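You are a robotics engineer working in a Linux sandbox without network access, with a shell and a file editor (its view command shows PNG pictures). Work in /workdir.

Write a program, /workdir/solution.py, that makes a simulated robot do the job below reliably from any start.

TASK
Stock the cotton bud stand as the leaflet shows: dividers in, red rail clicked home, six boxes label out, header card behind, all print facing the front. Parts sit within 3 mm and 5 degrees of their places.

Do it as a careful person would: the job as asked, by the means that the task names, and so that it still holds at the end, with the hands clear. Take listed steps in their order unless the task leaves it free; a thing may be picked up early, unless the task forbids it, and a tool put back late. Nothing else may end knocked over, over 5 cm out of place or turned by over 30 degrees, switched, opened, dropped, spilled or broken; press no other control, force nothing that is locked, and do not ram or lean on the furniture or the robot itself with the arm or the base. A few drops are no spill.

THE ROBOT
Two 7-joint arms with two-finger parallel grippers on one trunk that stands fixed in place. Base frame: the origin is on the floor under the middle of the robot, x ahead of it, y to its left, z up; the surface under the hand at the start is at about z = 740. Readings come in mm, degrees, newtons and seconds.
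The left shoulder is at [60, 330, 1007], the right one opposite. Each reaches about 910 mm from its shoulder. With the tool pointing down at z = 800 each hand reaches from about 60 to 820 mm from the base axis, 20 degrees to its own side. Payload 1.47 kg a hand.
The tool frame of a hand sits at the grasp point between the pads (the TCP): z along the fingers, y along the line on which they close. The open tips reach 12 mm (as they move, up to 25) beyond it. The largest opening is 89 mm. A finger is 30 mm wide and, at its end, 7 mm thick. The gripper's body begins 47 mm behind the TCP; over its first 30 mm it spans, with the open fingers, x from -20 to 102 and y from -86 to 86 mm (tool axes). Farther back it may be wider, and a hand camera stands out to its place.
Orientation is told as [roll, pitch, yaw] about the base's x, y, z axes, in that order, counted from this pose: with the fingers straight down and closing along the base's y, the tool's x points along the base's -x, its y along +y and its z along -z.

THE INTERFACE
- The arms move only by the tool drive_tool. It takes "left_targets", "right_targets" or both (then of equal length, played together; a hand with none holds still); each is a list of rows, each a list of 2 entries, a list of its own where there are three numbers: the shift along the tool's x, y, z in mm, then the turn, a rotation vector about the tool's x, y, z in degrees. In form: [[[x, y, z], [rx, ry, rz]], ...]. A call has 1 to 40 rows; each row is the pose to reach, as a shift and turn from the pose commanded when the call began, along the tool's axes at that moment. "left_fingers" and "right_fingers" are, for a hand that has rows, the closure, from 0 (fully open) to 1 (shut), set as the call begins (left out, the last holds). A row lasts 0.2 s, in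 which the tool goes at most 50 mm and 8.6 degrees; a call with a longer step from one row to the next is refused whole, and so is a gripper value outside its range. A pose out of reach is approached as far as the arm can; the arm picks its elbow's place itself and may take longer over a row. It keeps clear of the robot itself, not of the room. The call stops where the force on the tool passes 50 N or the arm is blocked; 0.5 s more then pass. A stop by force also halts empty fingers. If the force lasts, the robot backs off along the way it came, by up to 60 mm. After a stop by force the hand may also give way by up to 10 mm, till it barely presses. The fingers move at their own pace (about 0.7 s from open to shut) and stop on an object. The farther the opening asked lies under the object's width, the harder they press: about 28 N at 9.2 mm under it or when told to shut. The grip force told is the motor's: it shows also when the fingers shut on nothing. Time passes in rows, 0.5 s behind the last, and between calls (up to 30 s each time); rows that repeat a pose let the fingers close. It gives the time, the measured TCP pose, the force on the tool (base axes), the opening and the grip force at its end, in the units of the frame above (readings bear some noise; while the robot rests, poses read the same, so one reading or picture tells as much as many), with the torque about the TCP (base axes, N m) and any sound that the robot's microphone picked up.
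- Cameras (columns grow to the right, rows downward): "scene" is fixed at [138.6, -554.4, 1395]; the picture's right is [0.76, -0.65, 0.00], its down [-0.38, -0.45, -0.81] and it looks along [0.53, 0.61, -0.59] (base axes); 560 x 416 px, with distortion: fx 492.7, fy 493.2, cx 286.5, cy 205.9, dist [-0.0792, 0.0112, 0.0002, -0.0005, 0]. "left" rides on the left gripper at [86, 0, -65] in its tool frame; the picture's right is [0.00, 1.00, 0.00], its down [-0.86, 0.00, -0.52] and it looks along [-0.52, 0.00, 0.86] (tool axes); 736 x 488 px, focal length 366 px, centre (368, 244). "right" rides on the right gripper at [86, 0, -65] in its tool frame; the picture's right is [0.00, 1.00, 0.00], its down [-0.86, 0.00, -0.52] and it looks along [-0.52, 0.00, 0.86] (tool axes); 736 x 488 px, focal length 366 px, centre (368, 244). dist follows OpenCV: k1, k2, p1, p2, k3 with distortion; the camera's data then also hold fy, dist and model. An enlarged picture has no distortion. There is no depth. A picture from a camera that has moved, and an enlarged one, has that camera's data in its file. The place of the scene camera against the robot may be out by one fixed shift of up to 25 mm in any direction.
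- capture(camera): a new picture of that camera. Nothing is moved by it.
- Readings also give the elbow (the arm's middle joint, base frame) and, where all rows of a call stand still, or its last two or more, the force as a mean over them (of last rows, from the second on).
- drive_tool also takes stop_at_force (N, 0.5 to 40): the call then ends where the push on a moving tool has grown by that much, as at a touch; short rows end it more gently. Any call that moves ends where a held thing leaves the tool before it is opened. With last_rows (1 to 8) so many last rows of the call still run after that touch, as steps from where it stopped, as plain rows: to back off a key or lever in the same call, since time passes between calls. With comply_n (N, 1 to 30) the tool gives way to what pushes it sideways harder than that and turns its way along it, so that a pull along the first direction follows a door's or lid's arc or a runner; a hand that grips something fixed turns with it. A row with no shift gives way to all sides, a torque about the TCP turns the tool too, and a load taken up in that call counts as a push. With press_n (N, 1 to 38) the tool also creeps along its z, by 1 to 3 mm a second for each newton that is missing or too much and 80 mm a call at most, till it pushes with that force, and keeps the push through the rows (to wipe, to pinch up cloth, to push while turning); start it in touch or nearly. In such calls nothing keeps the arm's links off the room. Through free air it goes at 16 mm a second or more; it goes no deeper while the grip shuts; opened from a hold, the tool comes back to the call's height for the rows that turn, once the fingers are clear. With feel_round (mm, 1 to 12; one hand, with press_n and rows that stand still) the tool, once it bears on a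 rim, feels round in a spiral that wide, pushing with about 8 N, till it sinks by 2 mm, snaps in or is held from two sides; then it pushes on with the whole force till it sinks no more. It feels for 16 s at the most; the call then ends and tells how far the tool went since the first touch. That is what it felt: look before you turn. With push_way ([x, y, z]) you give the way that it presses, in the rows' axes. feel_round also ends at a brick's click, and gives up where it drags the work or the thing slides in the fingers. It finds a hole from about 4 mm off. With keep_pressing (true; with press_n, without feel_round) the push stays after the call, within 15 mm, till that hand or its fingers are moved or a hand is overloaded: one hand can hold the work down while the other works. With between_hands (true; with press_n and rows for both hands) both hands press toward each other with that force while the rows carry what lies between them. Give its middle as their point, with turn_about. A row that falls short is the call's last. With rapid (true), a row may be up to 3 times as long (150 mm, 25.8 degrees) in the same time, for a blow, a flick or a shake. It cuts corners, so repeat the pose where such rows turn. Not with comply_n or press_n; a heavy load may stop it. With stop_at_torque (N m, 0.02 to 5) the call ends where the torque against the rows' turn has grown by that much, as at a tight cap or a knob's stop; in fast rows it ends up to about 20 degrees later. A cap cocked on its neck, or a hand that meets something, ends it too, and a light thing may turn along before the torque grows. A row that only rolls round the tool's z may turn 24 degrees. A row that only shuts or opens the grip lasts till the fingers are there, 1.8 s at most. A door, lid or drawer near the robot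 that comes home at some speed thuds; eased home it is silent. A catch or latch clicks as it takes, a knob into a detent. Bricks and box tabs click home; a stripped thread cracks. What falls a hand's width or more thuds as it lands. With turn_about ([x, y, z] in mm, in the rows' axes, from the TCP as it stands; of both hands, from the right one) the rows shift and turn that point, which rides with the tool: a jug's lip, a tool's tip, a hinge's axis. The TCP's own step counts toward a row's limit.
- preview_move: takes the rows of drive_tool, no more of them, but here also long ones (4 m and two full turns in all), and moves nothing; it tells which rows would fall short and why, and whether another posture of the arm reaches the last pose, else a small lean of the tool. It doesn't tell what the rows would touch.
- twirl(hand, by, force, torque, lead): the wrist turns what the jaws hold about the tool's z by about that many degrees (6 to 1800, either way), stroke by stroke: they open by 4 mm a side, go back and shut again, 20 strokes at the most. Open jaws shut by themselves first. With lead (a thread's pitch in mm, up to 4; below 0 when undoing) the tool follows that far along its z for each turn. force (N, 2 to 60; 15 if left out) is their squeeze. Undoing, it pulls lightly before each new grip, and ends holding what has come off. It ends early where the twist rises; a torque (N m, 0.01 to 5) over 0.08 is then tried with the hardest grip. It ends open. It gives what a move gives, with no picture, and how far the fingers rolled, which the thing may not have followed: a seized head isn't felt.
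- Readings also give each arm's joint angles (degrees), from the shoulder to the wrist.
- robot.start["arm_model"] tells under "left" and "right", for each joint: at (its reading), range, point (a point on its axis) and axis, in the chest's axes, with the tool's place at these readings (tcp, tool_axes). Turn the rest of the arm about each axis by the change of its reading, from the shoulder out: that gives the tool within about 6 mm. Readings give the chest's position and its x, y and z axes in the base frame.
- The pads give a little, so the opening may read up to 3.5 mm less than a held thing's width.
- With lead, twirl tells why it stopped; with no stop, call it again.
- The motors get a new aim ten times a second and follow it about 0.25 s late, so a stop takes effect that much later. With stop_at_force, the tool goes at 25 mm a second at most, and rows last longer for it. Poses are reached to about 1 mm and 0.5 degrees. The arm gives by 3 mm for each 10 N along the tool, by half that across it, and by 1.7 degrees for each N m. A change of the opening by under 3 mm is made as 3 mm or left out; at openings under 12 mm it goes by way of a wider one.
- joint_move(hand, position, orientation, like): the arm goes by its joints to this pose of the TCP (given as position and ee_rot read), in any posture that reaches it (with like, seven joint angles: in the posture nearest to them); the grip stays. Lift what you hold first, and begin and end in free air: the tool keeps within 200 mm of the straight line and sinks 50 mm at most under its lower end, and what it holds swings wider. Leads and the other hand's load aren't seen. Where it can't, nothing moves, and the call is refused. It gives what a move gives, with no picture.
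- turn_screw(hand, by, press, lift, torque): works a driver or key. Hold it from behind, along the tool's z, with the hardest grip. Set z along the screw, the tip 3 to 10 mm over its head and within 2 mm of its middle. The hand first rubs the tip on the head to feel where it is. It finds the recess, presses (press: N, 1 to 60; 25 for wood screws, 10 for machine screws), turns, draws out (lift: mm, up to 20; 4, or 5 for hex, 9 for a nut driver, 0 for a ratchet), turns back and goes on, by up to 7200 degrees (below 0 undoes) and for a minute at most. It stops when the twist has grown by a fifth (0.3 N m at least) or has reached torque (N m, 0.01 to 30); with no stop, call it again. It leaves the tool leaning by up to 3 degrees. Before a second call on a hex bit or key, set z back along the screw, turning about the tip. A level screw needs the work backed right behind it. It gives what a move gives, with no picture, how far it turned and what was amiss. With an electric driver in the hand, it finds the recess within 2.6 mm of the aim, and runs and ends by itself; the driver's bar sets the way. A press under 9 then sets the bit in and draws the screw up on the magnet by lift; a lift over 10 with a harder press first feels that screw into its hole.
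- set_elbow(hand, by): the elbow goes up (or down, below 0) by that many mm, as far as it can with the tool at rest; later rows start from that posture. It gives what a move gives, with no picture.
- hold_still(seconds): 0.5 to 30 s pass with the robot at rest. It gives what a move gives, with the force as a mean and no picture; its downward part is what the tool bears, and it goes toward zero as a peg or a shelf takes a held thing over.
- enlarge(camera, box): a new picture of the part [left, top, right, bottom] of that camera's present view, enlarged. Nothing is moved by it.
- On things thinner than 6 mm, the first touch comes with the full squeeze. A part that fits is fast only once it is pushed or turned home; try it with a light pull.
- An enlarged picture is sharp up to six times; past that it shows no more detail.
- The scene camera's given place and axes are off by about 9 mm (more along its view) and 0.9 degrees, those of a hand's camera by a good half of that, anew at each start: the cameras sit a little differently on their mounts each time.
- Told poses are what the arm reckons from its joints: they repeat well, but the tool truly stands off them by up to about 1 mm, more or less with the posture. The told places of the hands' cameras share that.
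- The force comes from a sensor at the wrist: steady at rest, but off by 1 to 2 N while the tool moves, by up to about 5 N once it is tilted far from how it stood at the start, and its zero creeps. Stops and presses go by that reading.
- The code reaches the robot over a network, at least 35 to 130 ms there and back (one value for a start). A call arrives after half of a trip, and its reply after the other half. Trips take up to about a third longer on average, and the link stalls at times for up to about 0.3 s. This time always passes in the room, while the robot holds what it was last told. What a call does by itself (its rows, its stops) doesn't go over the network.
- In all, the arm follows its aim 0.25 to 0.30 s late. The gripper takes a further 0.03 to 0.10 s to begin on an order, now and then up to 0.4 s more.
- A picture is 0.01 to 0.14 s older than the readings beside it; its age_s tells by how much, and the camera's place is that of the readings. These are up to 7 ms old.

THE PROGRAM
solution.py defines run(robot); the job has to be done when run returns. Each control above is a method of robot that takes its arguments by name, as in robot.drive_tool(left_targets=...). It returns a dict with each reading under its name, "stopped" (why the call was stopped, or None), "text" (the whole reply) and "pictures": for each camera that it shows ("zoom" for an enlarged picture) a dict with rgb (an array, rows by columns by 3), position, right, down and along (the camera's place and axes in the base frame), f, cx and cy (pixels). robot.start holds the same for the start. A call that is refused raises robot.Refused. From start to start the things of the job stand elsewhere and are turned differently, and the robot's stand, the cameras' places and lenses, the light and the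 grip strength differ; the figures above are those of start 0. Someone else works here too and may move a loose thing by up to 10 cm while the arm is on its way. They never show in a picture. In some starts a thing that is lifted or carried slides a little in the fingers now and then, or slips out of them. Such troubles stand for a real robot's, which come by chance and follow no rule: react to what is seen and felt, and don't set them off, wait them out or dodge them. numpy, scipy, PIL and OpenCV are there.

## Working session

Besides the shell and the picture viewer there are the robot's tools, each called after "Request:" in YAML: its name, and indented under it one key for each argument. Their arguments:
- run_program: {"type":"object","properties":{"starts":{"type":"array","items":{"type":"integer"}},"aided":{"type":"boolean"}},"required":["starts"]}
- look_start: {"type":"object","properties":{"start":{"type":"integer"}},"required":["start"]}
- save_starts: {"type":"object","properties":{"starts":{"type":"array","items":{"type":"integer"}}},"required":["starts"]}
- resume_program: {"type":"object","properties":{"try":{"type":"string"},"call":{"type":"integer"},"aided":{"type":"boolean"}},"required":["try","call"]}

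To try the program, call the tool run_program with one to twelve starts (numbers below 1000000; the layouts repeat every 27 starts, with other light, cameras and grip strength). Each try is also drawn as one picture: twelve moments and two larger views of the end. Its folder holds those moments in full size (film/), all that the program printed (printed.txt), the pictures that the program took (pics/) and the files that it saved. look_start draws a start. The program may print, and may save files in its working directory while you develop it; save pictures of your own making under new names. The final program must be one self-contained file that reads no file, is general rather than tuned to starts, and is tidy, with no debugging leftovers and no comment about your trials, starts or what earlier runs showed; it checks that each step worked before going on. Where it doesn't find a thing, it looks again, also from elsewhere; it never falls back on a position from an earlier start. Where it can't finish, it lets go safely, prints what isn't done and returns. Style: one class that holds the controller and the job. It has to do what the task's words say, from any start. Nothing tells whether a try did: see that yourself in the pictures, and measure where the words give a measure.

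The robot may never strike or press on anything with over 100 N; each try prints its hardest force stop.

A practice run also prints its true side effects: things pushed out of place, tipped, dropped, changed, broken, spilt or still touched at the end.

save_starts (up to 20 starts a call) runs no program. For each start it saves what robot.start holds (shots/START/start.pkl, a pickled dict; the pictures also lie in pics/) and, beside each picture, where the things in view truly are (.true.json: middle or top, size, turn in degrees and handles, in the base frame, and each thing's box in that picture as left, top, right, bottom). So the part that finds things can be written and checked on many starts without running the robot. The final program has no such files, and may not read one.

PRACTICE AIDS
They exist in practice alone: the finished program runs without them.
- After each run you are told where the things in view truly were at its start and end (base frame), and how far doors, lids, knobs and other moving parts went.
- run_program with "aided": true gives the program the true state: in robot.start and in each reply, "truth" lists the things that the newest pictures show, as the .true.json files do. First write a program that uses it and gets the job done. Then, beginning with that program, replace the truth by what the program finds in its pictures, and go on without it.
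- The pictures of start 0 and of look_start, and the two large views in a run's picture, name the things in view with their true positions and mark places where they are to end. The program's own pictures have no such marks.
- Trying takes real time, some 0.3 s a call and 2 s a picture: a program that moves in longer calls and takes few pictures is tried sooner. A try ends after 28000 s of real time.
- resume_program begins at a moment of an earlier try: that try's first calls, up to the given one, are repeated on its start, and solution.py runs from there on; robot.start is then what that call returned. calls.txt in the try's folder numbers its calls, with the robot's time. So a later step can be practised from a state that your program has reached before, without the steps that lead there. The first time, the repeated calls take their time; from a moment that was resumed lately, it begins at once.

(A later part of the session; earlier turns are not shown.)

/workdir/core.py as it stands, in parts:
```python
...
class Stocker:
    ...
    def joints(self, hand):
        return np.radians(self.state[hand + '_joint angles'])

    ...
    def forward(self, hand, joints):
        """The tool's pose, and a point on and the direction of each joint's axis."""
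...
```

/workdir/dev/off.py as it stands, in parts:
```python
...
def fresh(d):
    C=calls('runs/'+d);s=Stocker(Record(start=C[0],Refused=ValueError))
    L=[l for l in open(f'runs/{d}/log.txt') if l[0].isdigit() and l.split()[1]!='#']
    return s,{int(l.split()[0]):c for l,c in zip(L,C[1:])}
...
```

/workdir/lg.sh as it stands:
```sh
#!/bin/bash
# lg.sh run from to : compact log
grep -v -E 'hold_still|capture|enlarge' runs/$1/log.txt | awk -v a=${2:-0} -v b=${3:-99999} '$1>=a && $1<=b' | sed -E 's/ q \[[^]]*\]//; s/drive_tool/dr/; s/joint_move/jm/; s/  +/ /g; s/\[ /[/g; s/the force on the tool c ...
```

Request:
run_program:
  starts: [54,74,23,24,25,26,17,20,27,28,29,30]
  aided: true

```text
start 54: the program ran to its end; ended at 610 s after 317 calls; force stops 0; side effects: bs buds0 is still touched; picture: runs/035_start54/film.png
truly, at the start (base frame, mm): cotton bud stand middle [636.0, 111.0, 780.0], turned -93.0 degrees; lane divider middle [631.0, 505.0, 798.0], turned -17.0 degrees; lane divider middle [619.0, -329.0, 798.0], turned -3.0 degrees; header card middle [643.0, 544.0, 841.0], turned -17.0 degrees; new bud box middle [482.0, 357.0, 778.0], turned -167.0 degrees; new bud box middle [593.0, 369.0, 778.0], turned 103.0 degrees; new bud box middle [668.0, 378.0, 778.0], turned -84.0 degrees; new bud box middle [518.0, -187.0, 778.0], turned -27.0 degrees; new bud box middle [630.0, -175.0, 778.0], turned 98.0 degrees; new bud box middle [814.0, -159.0, 778.0], turned -120.0 degrees; price rail middle [463.0, 114.0, 761.0], turned -82.0 degrees; rail rest middle [463.0, 114.0, 747.0], turned -82.0 degrees
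truly, at the end (base frame, mm): cotton bud stand middle [636.0, 111.0, 780.0], turned -93.0 degrees; lane divider middle [637.0, 168.0, 799.0], turned -3.0 degrees; lane divider middle [633.0, 53.0, 799.0], turned -3.0 degrees; header card middle [723.0, 519.0, 863.0], turned -17.0 degrees; new bud box middle [408.0, 331.0, 1159.0], turned -180.0 degrees; new bud box middle [667.0, 225.0, 844.0], turned -92.0 degrees; new bud box middle [661.0, 110.0, 844.0], turned -92.0 degrees; new bud box middle [518.0, -187.0, 778.0], turned -27.0 degrees; new bud box middle [630.0, -175.0, 778.0], turned 98.0 degrees; new bud box middle [814.0, -159.0, 778.0], turned -120.0 degrees; price rail middle [566.0, 114.0, 762.0], turned -93.0 degrees; almond tester middle [520.0, -435.0, 792.0], turned -10.0 degrees; wild fig tester middle [605.0, -425.0, 792.0], turned -78.0 degrees
Setback: the box 3 slipped out of the fingers.
Setback: the left hand did not get through.
Setback: the left hand did not get through.
Setback: the left hand did not get through.
Setback: the left hand did not get through.
Setback: the left hand did not get through.
Setback: the left hand did not get through.
Setback: the left hand did not get through.
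Setback: the left hand did not get through.
Not done: box, box, box, box, card
cpu 156 calls 317

start 74: the program ran to its end; ended at 769 s after 427 calls; force stops 0; side effects: none; picture: runs/035_start74/film.png
truly, at the start (base frame, mm): cotton bud stand middle [697.0, -3.0, 780.0], turned -84.0 degrees; lane divider middle [685.0, 402.0, 798.0], turned 15.0 degrees; lane divider middle [603.0, -400.0, 798.0], turned 4.0 degrees; header card middle [675.0, 441.0, 841.0], turned 15.0 degrees; new bud box middle [477.0, 271.0, 778.0], turned -99.0 degrees; new bud box middle [616.0, 278.0, 778.0], turned 108.0 degrees; new bud box middle [756.0, 275.0, 778.0], turned -109.0 degrees; new bud box middle [522.0, -250.0, 778.0], turned 80.0 degrees; new bud box middle [615.0, -285.0, 778.0], turned -97.0 degrees; new bud box middle [706.0, -289.0, 778.0], turned -69.0 degrees; price rail middle [457.0, 19.0, 761.0], turned -90.0 degrees; rail rest middle [457.0, 19.0, 747.0], turned -90.0 degrees; almond ticket middle [480.0, -685.0, 771.0], turned -90.0 degrees; almond tester middle [520.0, -535.0, 792.0], turned -10.0 degrees; wild fig ticket middle [480.0, -760.0, 771.0], turned -90.0 degrees; ticket rest middle [480.0, -760.0, 751.0], turned -90.0 degrees
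truly, at the end (base frame, mm): cotton bud stand middle [695.0, -4.0, 780.0], turned -83.0 degrees; lane divider middle [686.0, 53.0, 799.0], turned 7.0 degrees; lane divider middle [699.0, -61.0, 799.0], turned 7.0 degrees; header card middle [767.0, 6.0, 871.0], turned -83.0 degrees; new bud box middle [720.0, -1.0, 844.0], turned -83.0 degrees; new bud box middle [705.0, 113.0, 844.0], turned -83.0 degrees; new bud box middle [667.0, -123.0, 796.0], turned -83.0 degrees; new bud box middle [636.0, 105.0, 796.0], turned -83.0 degrees; new bud box middle [732.0, -115.0, 844.0], turned -83.0 degrees; new bud box middle [652.0, -9.0, 796.0], turned -83.0 degrees; price rail middle [625.0, -12.0, 762.0], turned -83.0 degrees; almond tester middle [520.0, -535.0, 792.0], turned -10.0 degrees
The stand is stocked.
cpu 113 calls 427

start 23: the program ran to its end; ended at 900 s after 487 calls; force stops 0; side effects: none; picture: runs/035_start23/film.png
truly, at the start (base frame, mm): cotton bud stand middle [693.0, 108.0, 780.0], turned -92.0 degrees; lane divider middle [768.0, 508.0, 798.0], turned 6.0 degrees; lane divider middle [732.0, -296.0, 798.0], turned -13.0 degrees; header card middle [764.0, 549.0, 841.0], turned 6.0 degrees; new bud box middle [534.0, 370.0, 778.0], turned -69.0 degrees; new bud box middle [624.0, 389.0, 778.0], turned 83.0 degrees; new bud box middle [707.0, 380.0, 778.0], turned -80.0 degrees; new bud box middle [544.0, -191.0, 778.0], turned 56.0 degrees; new bud box middle [658.0, -167.0, 778.0], turned 80.0 degrees; new bud box middle [760.0, -179.0, 778.0], turned -93.0 degrees; price rail middle [518.0, 91.0, 761.0], turned -84.0 degrees; price card middle [340.0, 780.0, 776.0], turned -180.0 degrees; large wash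 carton middle [450.0, 778.0, 807.0], turned -96.0 degrees; almond ticket middle [530.0, -585.0, 771.0], turned -90.0 degrees; price card rest middle [340.0, 780.0, 751.0], turned -180.0 degrees; wild fig ticket middle [530.0, -660.0, 771.0], turned -90.0 degrees
truly, at the end (base frame, mm): cotton bud stand middle [682.0, 105.0, 780.0], turned -88.0 degrees; lane divider middle [678.0, 163.0, 799.0], turned 2.0 degrees; lane divider middle [683.0, 48.0, 799.0], turned 2.0 degrees; header card middle [751.0, 109.0, 871.0], turned -88.0 degrees; new bud box middle [702.0, 221.0, 844.0], turned -87.0 degrees; new bud box middle [638.0, 103.0, 796.0], turned -88.0 degrees; new bud box middle [707.0, 107.0, 844.0], turned -87.0 degrees; new bud box middle [633.0, 218.0, 796.0], turned -88.0 degrees; new bud box middle [642.0, -10.0, 796.0], turned -88.0 degrees; new bud box middle [711.0, -8.0, 844.0], turned -88.0 degrees; price rail middle [612.0, 102.0, 762.0], turned -88.0 degrees; almond tester middle [570.0, -435.0, 792.0], turned -10.0 degrees
Setback: the box 4 does not sit in its place.
The stand is stocked.
cpu 136 calls 487

start 24: the program ran to its end; ended at 796 s after 426 calls; force stops 0; side effects: none; picture: runs/035_start24/film.png
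truly, at the start (base frame, mm): cotton bud stand middle [639.0, -57.0, 780.0], turned -87.0 degrees; lane divider middle [643.0, 358.0, 798.0], turned 20.0 degrees; lane divider middle [582.0, -449.0, 798.0], turned 30.0 degrees; header card middle [629.0, 396.0, 841.0], turned 20.0 degrees; new bud box middle [548.0, 234.0, 778.0], turned -94.0 degrees; new bud box middle [624.0, 209.0, 778.0], turned 82.0 degrees; new bud box middle [796.0, 170.0, 778.0], turned -69.0 degrees; new bud box middle [445.0, -301.0, 778.0], turned 72.0 degrees; new bud box middle [578.0, -318.0, 778.0], turned -92.0 degrees; new bud box middle [698.0, -306.0, 778.0], turned -88.0 degrees; price rail middle [484.0, -41.0, 761.0], turned -95.0 degrees; rail rest middle [484.0, -41.0, 747.0], turned -95.0 degrees; card rest middle [636.0, 377.0, 755.0], turned 20.0 degrees; divider rest middle [582.0, -449.0, 755.0], turned 30.0 degrees
truly, at the end (base frame, mm): cotton bud stand middle [639.0, -57.0, 780.0], turned -87.0 degrees; lane divider middle [635.0, 1.0, 799.0], turned 3.0 degrees; lane divider middle [640.0, -114.0, 799.0], turned 3.0 degrees; header card middle [713.0, -53.0, 871.0], turned -87.0 degrees; new bud box middle [658.0, 60.0, 844.0], turned -87.0 degrees; new bud box middle [594.0, -59.0, 796.0], turned -87.0 degrees; new bud box middle [599.0, -172.0, 796.0], turned -87.0 degrees; new bud box middle [589.0, 56.0, 796.0], turned -87.0 degrees; new bud box middle [664.0, -55.0, 844.0], turned -88.0 degrees; new bud box middle [669.0, -171.0, 844.0], turned -88.0 degrees; price rail middle [569.0, -60.0, 762.0], turned -87.0 degrees
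The stand is stocked.
cpu 113 calls 426

start 25: the program ran to its end; ended at 734 s after 402 calls; force stops 0; side effects: none; picture: runs/035_start25/film.png
truly, at the start (base frame, mm): cotton bud stand middle [624.0, 111.0, 780.0], turned -93.0 degrees; lane divider middle [519.0, 487.0, 798.0], turned -4.0 degrees; lane divider middle [649.0, -315.0, 798.0], turned 18.0 degrees; header card middle [522.0, 528.0, 841.0], turned -4.0 degrees; new bud box middle [533.0, 363.0, 778.0], turned -89.0 degrees; new bud box middle [613.0, 380.0, 778.0], turned 111.0 degrees; new bud box middle [704.0, 364.0, 778.0], turned -102.0 degrees; new bud box middle [521.0, -169.0, 778.0], turned 66.0 degrees; new bud box middle [614.0, -192.0, 778.0], turned -91.0 degrees; new bud box middle [804.0, -140.0, 778.0], turned 177.0 degrees; price rail middle [458.0, 97.0, 761.0], turned -99.0 degrees; rail rest middle [458.0, 97.0, 747.0], turned -99.0 degrees; card rest middle [521.0, 507.0, 755.0], turned -4.0 degrees
truly, at the end (base frame, mm): cotton bud stand middle [624.0, 111.0, 780.0], turned -93.0 degrees; lane divider middle [625.0, 168.0, 799.0], turned -3.0 degrees; lane divider middle [620.0, 54.0, 799.0], turned -3.0 degrees; header card middle [693.0, 108.0, 871.0], turned -93.0 degrees; new bud box middle [655.0, 225.0, 844.0], turned -93.0 degrees; new bud box middle [581.0, 113.0, 796.0], turned -93.0 degrees; new bud box middle [649.0, 109.0, 844.0], turned -93.0 degrees; new bud box middle [573.0, -1.0, 796.0], turned -93.0 degrees; new bud box middle [643.0, -4.0, 844.0], turned -93.0 degrees; new bud box middle [584.0, 228.0, 796.0], turned -93.0 degrees; price rail middle [554.0, 115.0, 762.0], turned -93.0 degrees; almond tester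 middle [520.0, -435.0, 792.0], turned -10.0 degrees; wild fig tester middle [605.0, -425.0, 792.0], turned -78.0 degrees
The stand is stocked.
cpu 196 calls 402

start 26: the program ran to its end; ended at 698 s after 393 calls; force stops 0; side effects: none; picture: runs/035_start26/film.png
truly, at the start (base frame, mm): cotton bud stand middle [658.0, 43.0, 780.0], turned -84.0 degrees; lane divider middle [516.0, 419.0, 798.0], turned -4.0 degrees; lane divider middle [612.0, -340.0, 798.0], turned 4.0 degrees; header card middle [519.0, 460.0, 841.0], turned -4.0 degrees; new bud box middle [494.0, 321.0, 778.0], turned -71.0 degrees; new bud box middle [610.0, 316.0, 778.0], turned 99.0 degrees; new bud box middle [720.0, 353.0, 778.0], turned -64.0 degrees; new bud box middle [501.0, -194.0, 778.0], turned 92.0 degrees; new bud box middle [586.0, -222.0, 778.0], turned -114.0 degrees; new bud box middle [751.0, -233.0, 778.0], turned -51.0 degrees; price rail middle [464.0, 64.0, 761.0], turned -105.0 degrees; large wash carton middle [400.0, 728.0, 807.0], turned -96.0 degrees; price card middle [290.0, 730.0, 776.0], turned -180.0 degrees; price card rest middle [290.0, 730.0, 751.0], turned -180.0 degrees; small cream carton middle [500.0, 730.0, 785.0], turned -177.0 degrees; card rest middle [517.0, 439.0, 755.0], turned -4.0 degrees
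truly, at the end (base frame, mm): cotton bud stand middle [658.0, 43.0, 780.0], turned -84.0 degrees; lane divider middle [651.0, 100.0, 799.0], turned 6.0 degrees; lane divider middle [663.0, -14.0, 799.0], turned 6.0 degrees; header card middle [727.0, 51.0, 871.0], turned -84.0 degrees; new bud box middle [671.0, 160.0, 844.0], turned -84.0 degrees; new bud box middle [616.0, 38.0, 796.0], turned -84.0 degrees; new bud box middle [684.0, 46.0, 844.0], turned -84.0 degrees; new bud box middle [603.0, 153.0, 796.0], turned -84.0 degrees; new bud box middle [696.0, -69.0, 844.0], turned -84.0 degrees; new bud box middle [626.0, -77.0, 796.0], turned -84.0 degrees; price rail middle [589.0, 35.0, 762.0], turned -84.0 degrees; almond tester middle [520.0, -485.0, 792.0], turned -10.0 degrees; card rest middle [517.0, 437.0, 755.0], turned -4.0 degrees
The stand is stocked.
cpu 106 calls 393

start 17: the program ran to its end; ended at 790 s after 411 calls; force stops 0; side effects: none; picture: runs/035_start17/film.png
truly, at the start (base frame, mm): cotton bud stand middle [660.0, -8.0, 780.0], turned -89.0 degrees; lane divider middle [638.0, 414.0, 798.0], turned -29.0 degrees; lane divider middle [591.0, -385.0, 798.0], turned -2.0 degrees; header card middle [657.0, 449.0, 841.0], turned -29.0 degrees; new bud box middle [519.0, 271.0, 778.0], turned -105.0 degrees; new bud box middle [635.0, 264.0, 778.0], turned 96.0 degrees; new bud box middle [742.0, 248.0, 778.0], turned -96.0 degrees; new bud box middle [512.0, -245.0, 778.0], turned 113.0 degrees; new bud box middle [625.0, -265.0, 778.0], turned -90.0 degrees; new bud box middle [750.0, -311.0, 778.0], turned 36.0 degrees; price rail middle [455.0, 18.0, 761.0], turned -67.0 degrees; rail rest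 middle [455.0, 18.0, 747.0], turned -67.0 degrees; almond ticket middle [480.0, -685.0, 771.0], turned -90.0 degrees; almond tester middle [520.0, -535.0, 792.0], turned -10.0 degrees; wild fig ticket middle [480.0, -760.0, 771.0], turned -90.0 degrees; ticket rest middle [480.0, -760.0, 751.0], turned -90.0 degrees
truly, at the end (base frame, mm): cotton bud stand middle [660.0, -8.0, 780.0], turned -89.0 degrees; lane divider middle [659.0, 50.0, 799.0], turned 1.0 degrees; lane divider middle [660.0, -65.0, 798.0], turned 0.0 degrees; header card middle [734.0, -8.0, 871.0], turned -89.0 degrees; new bud box middle [615.0, -8.0, 796.0], turned -90.0 degrees; new bud box middle [614.0, 107.0, 796.0], turned -89.0 degrees; new bud box middle [685.0, 107.0, 844.0], turned -89.0 degrees; new bud box middle [686.0, -122.0, 844.0], turned -90.0 degrees; new bud box middle [686.0, -7.0, 844.0], turned -89.0 degrees; new bud box middle [618.0, -123.0, 796.0], turned -90.0 degrees; price rail middle [590.0, -9.0, 762.0], turned -89.0 degrees; almond tester middle [520.0, -535.0, 792.0], turned -10.0 degrees
Setback: the right hand did not get through.
The stand is stocked.
cpu 153 calls 411

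start 20: the program ran to its end; ended at 721 s after 409 calls; force stops 0; side effects: none; picture: runs/035_start20/film.png
truly, at the start (base frame, mm): cotton bud stand middle [697.0, -3.0, 780.0], turned -84.0 degrees; lane divider middle [685.0, 402.0, 798.0], turned 15.0 degrees; lane divider middle [603.0, -400.0, 798.0], turned 4.0 degrees; header card middle [675.0, 441.0, 841.0], turned 15.0 degrees; new bud box middle [477.0, 271.0, 778.0], turned -99.0 degrees; new bud box middle [616.0, 278.0, 778.0], turned 108.0 degrees; new bud box middle [756.0, 275.0, 778.0], turned -109.0 degrees; new bud box middle [522.0, -250.0, 778.0], turned 80.0 degrees; new bud box middle [615.0, -285.0, 778.0], turned -97.0 degrees; new bud box middle [706.0, -289.0, 778.0], turned -69.0 degrees; price rail middle [457.0, 19.0, 761.0], turned -90.0 degrees; large wash carton middle [400.0, 678.0, 807.0], turned -96.0 degrees; small cream carton middle [500.0, 680.0, 785.0], turned -177.0 degrees; price card middle [290.0, 680.0, 776.0], turned -180.0 degrees; price card rest middle [290.0, 680.0, 751.0], turned -180.0 degrees; bamboo tray middle [393.0, 848.0, 755.0], turned -90.0 degrees
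truly, at the end (base frame, mm): cotton bud stand middle [696.0, -3.0, 780.0], turned -84.0 degrees; lane divider middle [688.0, 54.0, 799.0], turned 6.0 degrees; lane divider middle [702.0, -60.0, 799.0], turned 6.0 degrees; header card middle [766.0, 4.0, 871.0], turned -84.0 degrees; new bud box middle [721.0, 0.0, 844.0], turned -84.0 degrees; new bud box middle [708.0, 114.0, 844.0], turned -84.0 degrees; new bud box middle [638.0, 106.0, 796.0], turned -84.0 degrees; new bud box middle [666.0, -122.0, 796.0], turned -83.0 degrees; new bud box middle [732.0, -114.0, 844.0], turned -84.0 degrees; new bud box middle [651.0, -8.0, 796.0], turned -84.0 degrees; price rail middle [627.0, -11.0, 762.0], turned -84.0 degrees; almond tester middle [520.0, -535.0, 792.0], turned -10.0 degrees
The stand is stocked.
cpu 99 calls 409

start 27: the program ran to its end; ended at 786 s after 402 calls; force stops 0; side effects: none; picture: runs/035_start27/film.png
truly, at the start (base frame, mm): cotton bud stand middle [636.0, 110.0, 780.0], turned -93.0 degrees; lane divider middle [631.0, 505.0, 798.0], turned -17.0 degrees; lane divider middle [619.0, -329.0, 798.0], turned -3.0 degrees; header card middle [643.0, 544.0, 841.0], turned -17.0 degrees; new bud box middle [482.0, 357.0, 778.0], turned -167.0 degrees; new bud box middle [593.0, 369.0, 778.0], turned 103.0 degrees; new bud box middle [668.0, 378.0, 778.0], turned -84.0 degrees; new bud box middle [518.0, -187.0, 778.0], turned -27.0 degrees; new bud box middle [630.0, -176.0, 778.0], turned 98.0 degrees; new bud box middle [814.0, -159.0, 778.0], turned -120.0 degrees; price rail middle [463.0, 114.0, 761.0], turned -82.0 degrees; rail rest middle [463.0, 114.0, 747.0], turned -82.0 degrees
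truly, at the end (base frame, mm): cotton bud stand middle [636.0, 110.0, 780.0], turned -93.0 degrees; lane divider middle [638.0, 168.0, 799.0], turned -3.0 degrees; lane divider middle [633.0, 53.0, 798.0], turned -3.0 degrees; header card middle [707.0, 108.0, 871.0], turned -93.0 degrees; new bud box middle [667.0, 225.0, 844.0], turned -93.0 degrees; new bud box middle [596.0, 228.0, 796.0], turned -93.0 degrees; new bud box middle [662.0, 109.0, 844.0], turned -92.0 degrees; new bud box middle [656.0, -5.0, 844.0], turned -93.0 degrees; new bud box middle [591.0, 113.0, 796.0], turned -93.0 degrees; new bud box middle [587.0, -1.0, 796.0], turned -93.0 degrees; price rail middle [566.0, 114.0, 762.0], turned -93.0 degrees; almond tester middle [520.0, -435.0, 792.0], turned -10.0 degrees; wild fig tester middle [605.0, -425.0, 792.0], turned -78.0 degrees
The stand is stocked.
cpu 133 calls 402

start 28: the program ran to its end; ended at 798 s after 415 calls; force stops 0; side effects: none; picture: runs/035_start28/film.png
truly, at the start (base frame, mm): cotton bud stand middle [671.0, 47.0, 780.0], turned -84.0 degrees; lane divider middle [714.0, 463.0, 798.0], turned 21.0 degrees; lane divider middle [589.0, -339.0, 798.0], turned -13.0 degrees; header card middle [699.0, 501.0, 841.0], turned 21.0 degrees; new bud box middle [435.0, 305.0, 778.0], turned -82.0 degrees; new bud box middle [515.0, 301.0, 778.0], turned 92.0 degrees; new bud box middle [640.0, 325.0, 778.0], turned -79.0 degrees; new bud box middle [441.0, -208.0, 778.0], turned 80.0 degrees; new bud box middle [627.0, -224.0, 778.0], turned -86.0 degrees; new bud box middle [735.0, -262.0, 778.0], turned -59.0 degrees; price rail middle [465.0, 49.0, 761.0], turned -75.0 degrees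; rail rest middle [465.0, 49.0, 747.0], turned -75.0 degrees; divider rest middle [589.0, -339.0, 755.0], turned -13.0 degrees
truly, at the end (base frame, mm): cotton bud stand middle [671.0, 47.0, 780.0], turned -84.0 degrees; lane divider middle [663.0, 104.0, 799.0], turned 6.0 degrees; lane divider middle [676.0, -10.0, 799.0], turned 6.0 degrees; header card middle [776.0, 530.0, 863.0], turned 21.0 degrees; new bud box middle [683.0, 164.0, 844.0], turned -84.0 degrees; new bud box middle [695.0, 49.0, 844.0], turned -84.0 degrees; new bud box middle [613.0, 156.0, 796.0], turned -84.0 degrees; new bud box middle [707.0, -65.0, 844.0], turned -84.0 degrees; new bud box middle [626.0, 42.0, 796.0], turned -84.0 degrees; price rail middle [601.0, 39.0, 762.0], turned -84.0 degrees; almond tester middle [520.0, -485.0, 792.0], turned -10.0 degrees; divider rest middle [589.0, -339.0, 755.0], turned -13.0 degrees
Setback: the box 6 slipped out of the fingers.
Setback: the box 5 is not where it was.
Setback: the box 4 slipped out of the fingers.
Setback: no box can be brought to its place.
Setback: no box can be brought to its place.
Setback: no box can be brought to its place.
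Setback: no box can be brought to its place.
Setback: no box can be brought to its place.
Setback: no box can be brought to its place.
Setback: no box can be brought to its place.
Setback: no box can be brought to its place.
Not done: box, card
cpu 150 calls 415

start 29: the program ran to its end; ended at 973 s after 522 calls; force stops 0; side effects: none; picture: runs/035_start29/film.png
truly, at the start (base frame, mm): cotton bud stand middle [692.0, 90.0, 780.0], turned -96.0 degrees; lane divider middle [593.0, 492.0, 798.0], turned -14.0 degrees; lane divider middle [631.0, -330.0, 798.0], turned -21.0 degrees; header card middle [603.0, 531.0, 841.0], turned -14.0 degrees; new bud box middle [428.0, 302.0, 778.0], turned -77.0 degrees; new bud box middle [609.0, 367.0, 778.0], turned 101.0 degrees; new bud box middle [753.0, 352.0, 778.0], turned -95.0 degrees; new bud box middle [454.0, -168.0, 778.0], turned 84.0 degrees; new bud box middle [564.0, -189.0, 778.0], turned -127.0 degrees; new bud box middle [685.0, -174.0, 778.0], turned -139.0 degrees; price rail middle [527.0, 101.0, 761.0], turned -84.0 degrees; card rest middle [598.0, 511.0, 755.0], turned -14.0 degrees; rail rest middle [527.0, 101.0, 747.0], turned -84.0 degrees; divider rest middle [631.0, -330.0, 755.0], turned -21.0 degrees; almond tester middle [520.0, -435.0, 792.0], turned -10.0 degrees; wild fig tester middle [605.0, -425.0, 792.0], turned -78.0 degrees
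truly, at the end (base frame, mm): cotton bud stand middle [676.0, 89.0, 780.0], turned -90.0 degrees; lane divider middle [674.0, 146.0, 799.0], turned 0.0 degrees; lane divider middle [674.0, 31.0, 799.0], turned 0.0 degrees; header card middle [749.0, 88.0, 871.0], turned -90.0 degrees; new bud box middle [700.0, 90.0, 844.0], turned -90.0 degrees; new bud box middle [632.0, 88.0, 796.0], turned -90.0 degrees; new bud box middle [700.0, 204.0, 844.0], turned -89.0 degrees; new bud box middle [631.0, -26.0, 796.0], turned -90.0 degrees; new bud box middle [700.0, -26.0, 844.0], turned -90.0 degrees; new bud box middle [631.0, 204.0, 796.0], turned -89.0 degrees; price rail middle [605.0, 88.0, 762.0], turned -90.0 degrees; almond tester middle [520.0, -435.0, 792.0], turned -10.0 degrees; wild fig tester middle [605.0, -425.0, 792.0], turned -78.0 degrees
Setback: the box 3 is not where it was.
Setback: the box 3 does not sit in its place.
The stand is stocked.
cpu 152 calls 522

start 30: the program ran to its end; ended at 769 s after 426 calls; force stops 0; side effects: none; picture: runs/035_start30/film.png
truly, at the start (base frame, mm): cotton bud stand middle [633.0, -50.0, 780.0], turned -89.0 degrees; lane divider middle [685.0, 366.0, 798.0], turned 16.0 degrees; lane divider middle [742.0, -439.0, 798.0], turned -30.0 degrees; header card middle [674.0, 405.0, 841.0], turned 16.0 degrees; new bud box middle [476.0, 215.0, 778.0], turned -83.0 degrees; new bud box middle [563.0, 227.0, 778.0], turned 72.0 degrees; new bud box middle [800.0, 216.0, 778.0], turned 31.0 degrees; new bud box middle [503.0, -302.0, 778.0], turned 64.0 degrees; new bud box middle [606.0, -354.0, 778.0], turned -86.0 degrees; new bud box middle [695.0, -299.0, 778.0], turned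 -109.0 degrees; price rail middle [459.0, -37.0, 761.0], turned -81.0 degrees; rail rest middle [459.0, -37.0, 747.0], turned -81.0 degrees
truly, at the end (base frame, mm): cotton bud stand middle [633.0, -50.0, 780.0], turned -89.0 degrees; lane divider middle [630.0, 7.0, 799.0], turned 1.0 degrees; lane divider middle [631.0, -108.0, 798.0], turned 1.0 degrees; header card middle [703.0, -50.0, 871.0], turned -89.0 degrees; new bud box middle [657.0, 65.0, 844.0], turned -89.0 degrees; new bud box middle [588.0, -51.0, 796.0], turned -89.0 degrees; new bud box middle [589.0, -165.0, 796.0], turned -89.0 degrees; new bud box middle [586.0, 64.0, 796.0], turned -89.0 degrees; new bud box middle [659.0, -49.0, 844.0], turned -89.0 degrees; new bud box middle [660.0, -166.0, 844.0], turned -89.0 degrees; price rail middle [563.0, -52.0, 762.0], turned -89.0 degrees
Setback: the left camera does not show the stand well.
The stand is stocked.
cpu 131 calls 426
```

```bash
cd /workdir && n=$(grep -n "Traceback" runs/035_start54/log.txt | head -1 | cut -d: -f2 | cut -d' ' -f1); echo $n; W=210 ./lg.sh 035_start54 $((n-14)) $((n+12)); python - <<E
from dev.off import *
s,K=fresh('035_start54');print(K[$n][2]['text'][:900])
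E
```

```text
221
207 dr left t 354.5 [661.4, 110.3, 919.6] [0.0, 0.1, 87.8] F [-0.2, 0.0, -0.6] w 57.2 0.1 
210 # stand 14 [stand [636.6 110.1 740.1] [0.1 -0. -92.5] s=0.87 n=1147] [0.46 0.52 0.03 -0. 0.1 -0.09]
210 # check [box 6 [661.1 109.3 806.7] [-0.1 -0.2 -92.3] s=0.88 n=344] [-0.25 -0.2 0.66 -0.29 -0.19 0.28] 2.61
210 # plan box 3 left 0.83 42 43 [0. 0. 57.44 0. 180. 0. ]
211 dr left t 361.2 [661.5, 110.4, 919.6] [0.0, 0.1, 87.8] F [-0.1, -0.1, -0.5] w 65.1 0.1 
212 dr left t 362.2 [661.2, 110.7, 935.9] [-0.1, 0.1, 87.8] F [-0.3, -0.2, -0.4] w 65.1 0.0 
213 jm left t 364.6 [602.3, 246.3, 907.6] [-0.4, -0.3, 139.0] F [-0.2, -0.1, -0.2] w 65.1 0.1 
214 jm left t 366.2 [481.6, 356.8, 862.1] [0.0, 0.1, -167.4] F [-0.1, -0.3, -0.5] w 65.1 0.1 
216 # close look [box 3 [482.3 357.8 740.8] [-0. -0. -167.2] s=0.93 n=161]
217 dr left t 369.1 [482.7, 357.3, 862.0] [0.0, 0.1, -167.5] F [0.0, -0.1, -0.4] w 65.1 0.0 
218 dr left t 373.1 [482.2, 357.5, 798.0] [0.0, 0.0, -167.5] F [-0.2, -0.1, -0.4] w 65.1 0.0 
219 dr left t 374.8 [482.0, 357.5, 798.0] [0.0, 0.0, -167.5] F [-0.1, 0.0, -0.4] w 43.2 19.2 
220 dr left t 376.0 [482.4, 358.0, 812.5] [0.0, 0.0, -167.5] F [0.0, -0.1, -1.4] w 43.2 18.8 
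221 dr left t 378.5 [482.4, 358.0, 896.2] [0.0, 0.1, -167.5] F [-0.2, 0.0, -0.5] w 37.5 0.0 stopped in row 8 (left hand): the held thing left the tool; the comman 
221 # Traceback (most recent call last):
223 dr left t 383.5 [482.2, 358.0, 956.2] [0.0, 0.1, -167.5] F [-0.2, 0.1, -0.6] w 37.5 0.1 
224 dr left t 385.1 [482.2, 358.1, 956.3] [0.0, 0.1, -167.5] F [-0.4, -0.1, -0.6] w 88.8 0.1 
225 jm left t 387.0 [538.2, 312.9, 989.4] [7.6, -10.9, 127.8] F [-0.2, -0.3, -0.6] w 88.8 0.0 
226 jm left t 388.9 [563.4, 258.5, 1003.7] [25.7, 2.1, 65.9] F [0.2, -0.3, -0.7] w 88.8 0.0 
229 jm left t 391.9 [428.6, 246.5, 1009.8] [18.3, -5.3, 20.9] F [-0.1, -0.7, -0.8] w 88.8 0.1 
232 jm left t 396.6 [390.7, 326.7, 1013.4] [-2.3, 0.3, -170.6] F [-0.1, -0.1, -0.4] w 88.8 0.1 
233 jm left t 400.1 [355.6, 385.9, 1014.6] [-6.8, -13.2, -1.4] F [-0.3, 0.3, -0.2] w 88.8 0.1 
time_s: 378.5
left_position: [482.4, 358.0, 896.2]
left_ee_rot: [0.0, 0.1, -167.5]
left_wrist_force: [-0.2, 0.0, -0.5]
left_ft_torque: [0.01, -0.04, -0.02]
left_grip_width: 37.5
left_grip_force: 0.0
left_joint angles: [1.5, -3.6, -5.2, 133.5, -0.5, 50.0, 9.1]
left_elbow: [94.2, 333.8, 1302.9]
right_position: [476.9, -144.3, 1084.3]
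right_ee_rot: [10.7, -24.6, 42.9]
right_wrist_force: [0.8, 0.6, 0.8]
right_ft_torque: [-0.14, 0.12, 0.03]
right_grip_width: 88.8
right_grip_force: 0.0
right_joint angles: [14.1, -18.0, 0.7, 122.9, 24.4, 60.5, 140.1]
right_elbow: [19.9, -339.0, 1302.0]
left joints allow a turn about the tool's z of: [180.0, -160.0]
chest position: [0.1, -0.0, 1007.0]
chest axes: [[1.0, 0.0, -0.0001], [0.0, 1.0, 0.0], [0.0001, 0.0, 1.0]]
stopped in row 8 (left hand): the held thing left the tool; the commanded pose is now the measured one
```

```bash
cd /workdir && grep -E "^[0-9]+ #" runs/035_start28/log.txt | grep -v -E "stand 14|measured|stopped" | awk '$1>215' | cut -c1-200 | head -50
```

```text
231 # slid? [box 6 [515.7 301.3 740.4] [-0.  -0.  92.3] s=0.88 n=858]
231 # slid? [box 6 [515.7 301.4 740.5] [  0.1   0.1 -87.8] s=0.68 n=1416]
231 # slid? [box 6 [380.8 302.  740.2] [  0.  -0. 132.] s=0.36 n=1416]
231 # slid? [box 6 [384.1 262.8 741.2] [ -0.   -0.1 131.3] s=0.34 n=1402]
231 # slid? [box 6 [513.7 351.7 740.4] [ -0.1  -0.  -88.1] s=0.31 n=889]
231 # slid? [box 6 [376.3 282.4 739.5] [ -0.   -0.1 -49.2] s=0.30 n=1392]
231 # slid? [box 6 [517.4 251.5 740.2] [-0.  -0.  91.7] s=0.29 n=797]
231 # slid? [box 6 [517.4 251.3 740.2] [  0.1   0.  -88.5] s=0.25 n=925]
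231 # slid? [box 6 [368.8 281.6 740. ] [  0.   -0.  -89.5] s=0.24 n=1445]
231 # slid? [box 6 [425.7 183.1 741. ] [ -0.1   0.1 103.5] s=0.20 n=1292]
231 # slid? [box 6 [424.6 182.4 740.2] [  0.1   0.  -71.3] s=0.18 n=1275]
231 # slid? [box 6 [543.3 321.1 740.2] [ -0.   0. 168.] s=0.08 n=709]
231 # fallen? [box 6 [402.3 311.2 761.4] [ 89.8  -0.  -47.9] s=0.84 n=1384]
231 # plan box 2 left 0.95 42 43 [  0.     0.    57.44   0.   180.     0.  ]
236 # close look [box 2 [515.6 301.8 740.9] [-0.  -0.1 92.2] s=0.92 n=161]
256 # check [box 2 [683.  163.6 807.3] [  0.   -0.3 -83.8] s=0.92 n=350] [ 0.14  0.01  1.06 -0.17 -0.21  0.12] 2.25
256 # plan box 5 right 1.8 42 43 [  2.74   0.    57.5  179.56   0.   -12.56]
263 # close look [box 5 [ 622.5 -216.6  740.1] [ -0.1  -0.1 -84. ] s=0.20 n=161]
263 # Traceback (most recent call last):
289 # slid? [box 5 [ 579.4 -205.4  740.2] [ -0.   0. -84.] s=0.90 n=1395]
289 # plan box 5 right 1.83 42 43 [   2.74    0.     57.5     0.   -172.      0.  ]
293 # close look [box 5 [ 579.3 -205.7  740.5] [ -0.   -0.  -84.1] s=0.88 n=143]
313 # check [box 5 [708.4 -65.1 807. ] [  0.2  -0.  -83.9] s=0.95 n=339] [ 0.16 -0.25  1.03 -0.15 -0.04  0.05] 2.86
313 # plan box 4 right 3.95 26 43 [  0.     0.    73.44   0.   180.     0.  ]
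318 # close look [box 4 [ 735.5 -262.4  740.7] [ -0.   -0.1 -59. ] s=0.93 n=161]
323 # Traceback (most recent call last):
348 # slid? [box 4 [ 704.6 -250.   740.3] [  0.   -0.1 -55.9] s=0.90 n=1377]
348 # plan box 4 right 3.95 26 43 [  0.     0.    73.44   0.   180.     0.  ]
352 # close look [box 4 [ 704.3 -249.9  740.6] [  0.1  -0.  -55.9] s=0.95 n=161]
375 # check [box 4 [628.7  42.3 758.6] [  1.7  -0.2 -84. ] s=0.85 n=370] [ 0.69  0.61  0.47  1.47 -0.29 -0.16] 3.0
375 # plan box 1 right 4.55 18 43 [  2.31   0.    81.06 178.46   0.   -23.49]
380 # close look [box 1 [ 441.9 -207.6  740.4] [-0.1 -0.1 80.1] s=0.93 n=161]
403 # check [box 1 [614.6 156.9 759. ] [  0.3  -0.1 -83.9] s=0.91 n=351] [ 0.02 -1.39  0.78  0.17 -0.04 -0.02] 2.47
403 # Traceback (most recent call last):
405 # Traceback (most recent call last):
407 # Traceback (most recent call last):
408 # Traceback (most recent call last):
409 # Traceback (most recent call last):
410 # Traceback (most recent call last):
411 # Traceback (most recent call last):
412 # Traceback (most recent call last):
```

```bash
cd /workdir && W=200 ./lg.sh 035_start54 240 330 | grep -v -E "slid\?|stand 14" | head -60; grep -A8 -m2 Traceback runs/035_start54/log.txt | tail -9 | cut -c1-150
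```

```text
242 jm left t 408.9 [504.2, 320.3, 1031.2] [1.5, 24.0, -40.9] F [0.2, -0.6, -0.4] w 88.8 0.1 
244 # fallen? [box 3 [456.8 367.5 761.6] [90. 0.3 152.2] s=0.79 n=1427]
244 # plan box 4 left 0.93 42 43 [0. 0. 57.44 0. 180. 0. ]
245 dr left t 441.4 [504.8, 321.0, 1031.1] [1.6, 24.0, -40.9] F [0.1, -0.6, -0.6] w 64.8 0.0 
246 jm left t 444.4 [557.4, 335.0, 939.1] [-10.8, -4.8, -150.8] F [-0.2, -0.3, -0.4] w 64.8 0.0 
247 jm left t 447.4 [593.2, 369.8, 861.4] [0.0, 0.2, 102.7] F [-0.2, -0.1, -0.3] w 64.8 0.0 
249 # close look [box 4 [593.6 368.9 740.7] [0.2 -0. 102.8] s=0.93 n=161]
250 dr left t 449.6 [593.5, 368.6, 861.6] [0.0, 0.2, 102.8] F [-0.3, -0.1, -0.4] w 64.8 0.0 
251 dr left t 453.5 [593.5, 368.5, 798.1] [0.1, 0.2, 102.8] F [-0.3, 0.0, -0.2] w 64.8 0.0 
252 dr left t 455.1 [593.6, 368.5, 798.1] [0.1, 0.2, 102.8] F [-0.2, 0.0, -0.1] w 42.9 16.7 
253 dr left t 456.5 [594.1, 369.3, 812.3] [0.0, 0.2, 102.8] F [-0.3, -0.2, -1.2] w 42.9 16.5 
254 dr left t 458.7 [646.0, 412.4, 860.4] [0.1, 0.2, 102.8] F [-0.3, -0.2, -1.2] w 42.9 16.9 
255 dr left t 464.9 [667.9, 254.7, 931.5] [0.3, 0.1, -92.8] F [-0.4, -0.2, -1.0] w 42.9 17.2 
256 dr left t 466.1 [666.2, 224.8, 931.5] [0.2, 0.0, -92.4] F [-0.3, 0.1, -1.1] w 42.9 17.2 
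259 # measured [stand [636.3 111.3 740. ] [0.1 0. -92.6] s=0.99 n=2943] [box 4 [666.3 224. 874.3] [0.2 -0.3 -92.5] s=0.90 n=248] [0.96 0.07 0.24 0.02 -0.34 -0.14]
260 dr left t 469.1 [665.9, 225.6, 931.3] [-0.1, 0.4, -92.4] F [-0.4, -0.2, -1.1] w 42.9 16.7 
261 dr left t 470.9 [666.2, 225.9, 911.6] [-0.1, 0.4, -92.4] F [-0.5, -0.2, -1.1] w 42.9 16.4 
262 dr left t 471.7 [666.2, 226.0, 911.4] [-0.1, 0.4, -92.4] F [-0.4, -0.1, -0.9] w 42.9 16.6 
263 dr left t 478.8 [666.3, 225.7, 864.0] [0.0, 0.3, -92.3] F [-0.2, 0.1, 0.2] w 42.9 16.8 
264 dr left t 480.1 [666.8, 225.5, 864.0] [0.0, 0.3, -92.4] F [-0.1, -0.2, -0.1] w 42.9 16.4 stopped in row 3 (left hand): TOUCH
264 # stopped 0.64 [0.3 0.66 0.64 -0.08 -0.08 0.04]
265 dr left t 481.5 [666.8, 225.5, 864.1] [0.0, 0.3, -92.3] F [-0.3, -0.2, -0.4] w 57.2 0.0 
266 dr left t 484.5 [665.7, 225.4, 920.1] [0.0, 0.3, -92.3] F [-0.6, -0.1, -0.5] w 57.2 0.1 
269 # check [box 4 [666.4 225.2 807.1] [-0.1 0. -92.4] s=0.90 n=342] [-0.04 -0.09 0.88 -0.28 0.03 0.11] 2.83
269 # plan box 3 left 8.34 34 76 [8.05 4.4 38. -15.7 119.27 -119.27]
270 jm right t 502.3 [399.5, -330.2, 1160.0] [0.0, 0.0, -179.8] F [0.3, 0.2, 0.1] w 88.8 0.2 
271 dr left t 504.0 [665.7, 225.3, 920.1] [0.0, 0.3, -92.3] F [-0.2, 0.0, -0.5] w 88.3 0.0 
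272 dr left t 506.4 [636.1, 256.1, 951.6] [0.0, 0.3, -92.4] F [-0.3, 0.0, -0.5] w 88.3 0.1 
273 jm left t 509.6 [453.2, 412.1, 852.5] [-0.1, -14.6, 152.2] F [-0.2, -0.1, -0.2] w 88.3 0.0 
274 dr left t 510.9 [480.2, 398.3, 819.8] [-0.1, -14.6, 152.4] F [0.0, -0.3, -0.5] w 88.3 0.0 
276 # close look [box 3 [457.1 367.5 762.5] [91.2 1.1 151.9] s=0.69 n=199]
277 dr left t 513.0 [480.6, 398.9, 820.2] [1.2, -13.8, 151.7] F [-0.1, -0.3, -0.3] w 88.3 0.0 
278 dr left t 516.6 [467.4, 404.8, 765.7] [1.2, -13.9, 151.7] F [0.0, -0.3, -0.6] w 88.3 0.3 
279 dr left t 518.3 [467.7, 405.1, 766.1] [1.1, -13.9, 151.8] F [0.0, -0.3, -0.5] w 76.4 16.3 
280 dr left t 519.5 [467.4, 404.2, 779.7] [1.1, -13.9, 151.7] F [-0.1, -0.2, -1.4] w 76.4 16.6 
281 dr left t 532.8 [360.9, 460.2, 827.8] [1.1, -13.8, 151.8] F [0.2, -0.3, -1.4] w 76.4 16.7 
282 dr left t 537.9 [418.0, 456.8, 807.1] [-0.9, 75.1, 176.4] F [1.4, 1.5, -0.1] w 76.4 17.1 
283 dr left t 538.9 [408.1, 448.6, 807.7] [-0.9, 75.0, 176.4] F [1.4, 1.6, 0.0] w 76.4 16.9 ["left hand out of reach, approached as far as the arm can: row 2 (row 2: the arm would meet the robot's bod
283 # Traceback (most recent call last):
285 dr left t 543.9 [408.8, 449.0, 867.9] [-1.0, 75.0, 176.4] F [1.4, 1.5, -0.1] w 76.4 17.2 
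286 dr left t 545.4 [439.2, 448.4, 867.9] [-0.8, 75.1, 176.9] F [1.4, 1.3, -0.2] w 76.4 16.8 
287 dr left t 547.2 [410.7, 437.1, 835.1] [-0.6, 75.1, 177.0] F [1.5, 1.5, -0.1] w 76.4 16.9 ["left hand out of reach, approached as far as the arm can: row 6 (row 6: the arm would meet the robot's bo
287 # Traceback (most recent call last):
289 dr left t 552.4 [411.0, 437.3, 895.2] [-0.8, 75.1, 176.8] F [1.3, 1.5, -0.2] w 75.9 16.7 
290 dr left t 554.5 [442.7, 466.7, 895.3] [-0.7, 75.1, 177.0] F [1.3, 1.5, -0.3] w 75.9 16.4 
291 dr left t 557.0 [417.2, 427.3, 823.6] [0.3, 74.7, 177.9] F [1.3, 1.5, -0.1] w 75.9 16.7 
292 dr left t 557.7 [417.2, 427.5, 823.9] [0.3, 74.7, 177.9] F [1.2, 1.5, -0.1] w 75.9 16.6 ["left hand out of reach, approached as far as the arm can: row 1 (row 1: the arm would meet the robot's bod
292 # Traceback (most recent call last):
294 dr left t 562.7 [416.8, 428.0, 883.9] [0.4, 74.7, 178.0] F [1.2, 1.5, -0.3] w 75.9 16.5 
295 dr left t 564.5 [447.4, 457.4, 884.0] [0.2, 74.7, 177.9] F [1.3, 1.5, -0.1] w 75.9 16.5 
296 dr left t 566.2 [407.8, 438.7, 832.9] [1.8, 75.0, 179.4] F [1.6, 1.5, -0.1] w 75.9 16.7 ["left hand out of reach, approached as far as the arm can: row 6 (row 6: the arm would meet the robot's bod
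296 # Traceback (most recent call last):
298 dr left t 571.2 [407.6, 438.3, 894.2] [1.6, 75.0, 179.2] F [1.3, 1.4, -0.1] w 75.9 16.6 
299 dr left t 572.9 [439.2, 466.7, 894.6] [1.7, 75.0, 179.3] F [1.2, 1.5, -0.1] w 75.9 16.4 
300 dr left t 574.7 [404.3, 441.6, 837.4] [0.0, 74.8, 177.2] F [1.5, 1.4, -0.1] w 75.9 16.5 ["left hand out of reach, approached as far as the arm can: row 6 (row 6: the arm would meet the robot's bod
300 # Traceback (most recent call last):
302 dr left t 579.7 [404.7, 441.8, 897.9] [-1.3, 75.1, 176.1] F [1.5, 1.5, -0.3] w 75.9 16.6 
303 dr left t 581.4 [436.3, 470.6, 898.6] [-1.3, 75.2, 176.0] F [1.5, 1.5, -0.6] w 75.9 16.6 
304 dr left t 582.9 [404.4, 443.3, 838.6] [-1.3, 75.2, 176.1] F [1.2, 1.6, 0.0] w 75.9 15.8 ["left hand out of reach, approached as far as the arm can: row 5 (row 5: the arm would meet the robot's bod
304 # Traceback (most recent call last):
283 # Traceback (most recent call last):
  File "solution.py", line 680, in pass_along
    self.move(hand, pose, pace=12)
    ~~~~~~~~~^^^^^^^^^^^^^^^^^^^^^
  File "solution.py", line 472, in move
    self.arrive(hand, goal, self.drive(hand, goal, pace, touch, opening))
    ~~~~~~~~~~~^^^^^^^^^^^^^^^^^^^^^^^^^^^^^^^^^^^^^^^^^^^^^^^^^^^^^^^^^^
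  File "solution.py", line 477, in arrive
    raise RuntimeError(f'the {hand} hand did not get through')
```

```bash
cd /workdir && export OMP_NUM_THREADS=1 OPENBLAS_NUM_THREADS=1 && grep -h -o "out of reach.*" runs/0[23]*/log.txt | sed -E 's/[0-9]+/N/g' | sort | uniq -c | sort -rn | cut -c1-250 | head; python - <<'E'
from dev.off import *
s,K=fresh('035_start54')
print(K[283][2]['text'].split('\n')[-1]);print(np.degrees(s.arms['left'].limits).T)
for n in (281,282,283,287,292,296,300,304):
    s.state=K[n][2];q=s.joints('left');t,P,A=s.forward('left',q)
    print(n,np.degrees(q).round(),P[3].round(),P[4].round(),P[5].round(),P[6].round(),np.hypot(*(P[4]-P[0])[:2]).round())
E
```

```text
     12 out of reach, approached as far as the arm can: row N (row N: the arm would meet the robot's body; short by N.N mm and N.N degrees)"]
chest axes: [[1.0, 0.0, 0.0], [0.0, 1.0, 0.0], [0.0, 0.0, 1.0]]
[[-168. -109. -168.    4. -168.  -88. -168.]
 [ 168.  111.  168.  174.  168.  171.  168.]]
281 [-11.  -6.  -8. 147. -13.  50. -37.] [  82.  341. 1304.] [ 342.  425. 1083.] [ 342.  425. 1083.] [394. 446. 973.] 297.0
282 [  65.  -77. -141.  168.  -47.  -51.  -73.] [ -36.  611. 1035.] [170. 395. 849.] [170. 395. 849.] [273. 463. 846.] 128.0
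283 [  64.  -77. -143.  169.  -48.  -52.  -74.] [ -41.  609. 1034.] [161. 387. 851.] [161. 387. 851.] [263. 456. 846.] 116.0
287 [  67.  -73. -138.  174.  -42.  -57.  -74.] [ -23.  611. 1057.] [164. 374. 878.] [164. 374. 878.] [266. 443. 874.] 113.0
292 [  76.  -72. -140.  171.  -42.  -64.  -70.] [  24.  621. 1057.] [169. 366. 864.] [169. 366. 864.] [272. 434. 863.] 115.0
296 [  70.  -69. -140.  173.  -46.  -59.  -68.] [  -6.  613. 1073.] [159. 379. 869.] [159. 379. 869.] [263. 445. 872.] 110.0
300 [  69.  -67. -140.  173.  -47.  -58.  -66.] [ -13.  608. 1085.] [155. 385. 872.] [155. 385. 872.] [260. 449. 877.] 110.0
304 [  69.  -66. -141.  173.  -48.  -58.  -65.] [ -10.  608. 1087.] [154. 386. 871.] [154. 386. 871.] [259. 450. 877.] 110.0
```

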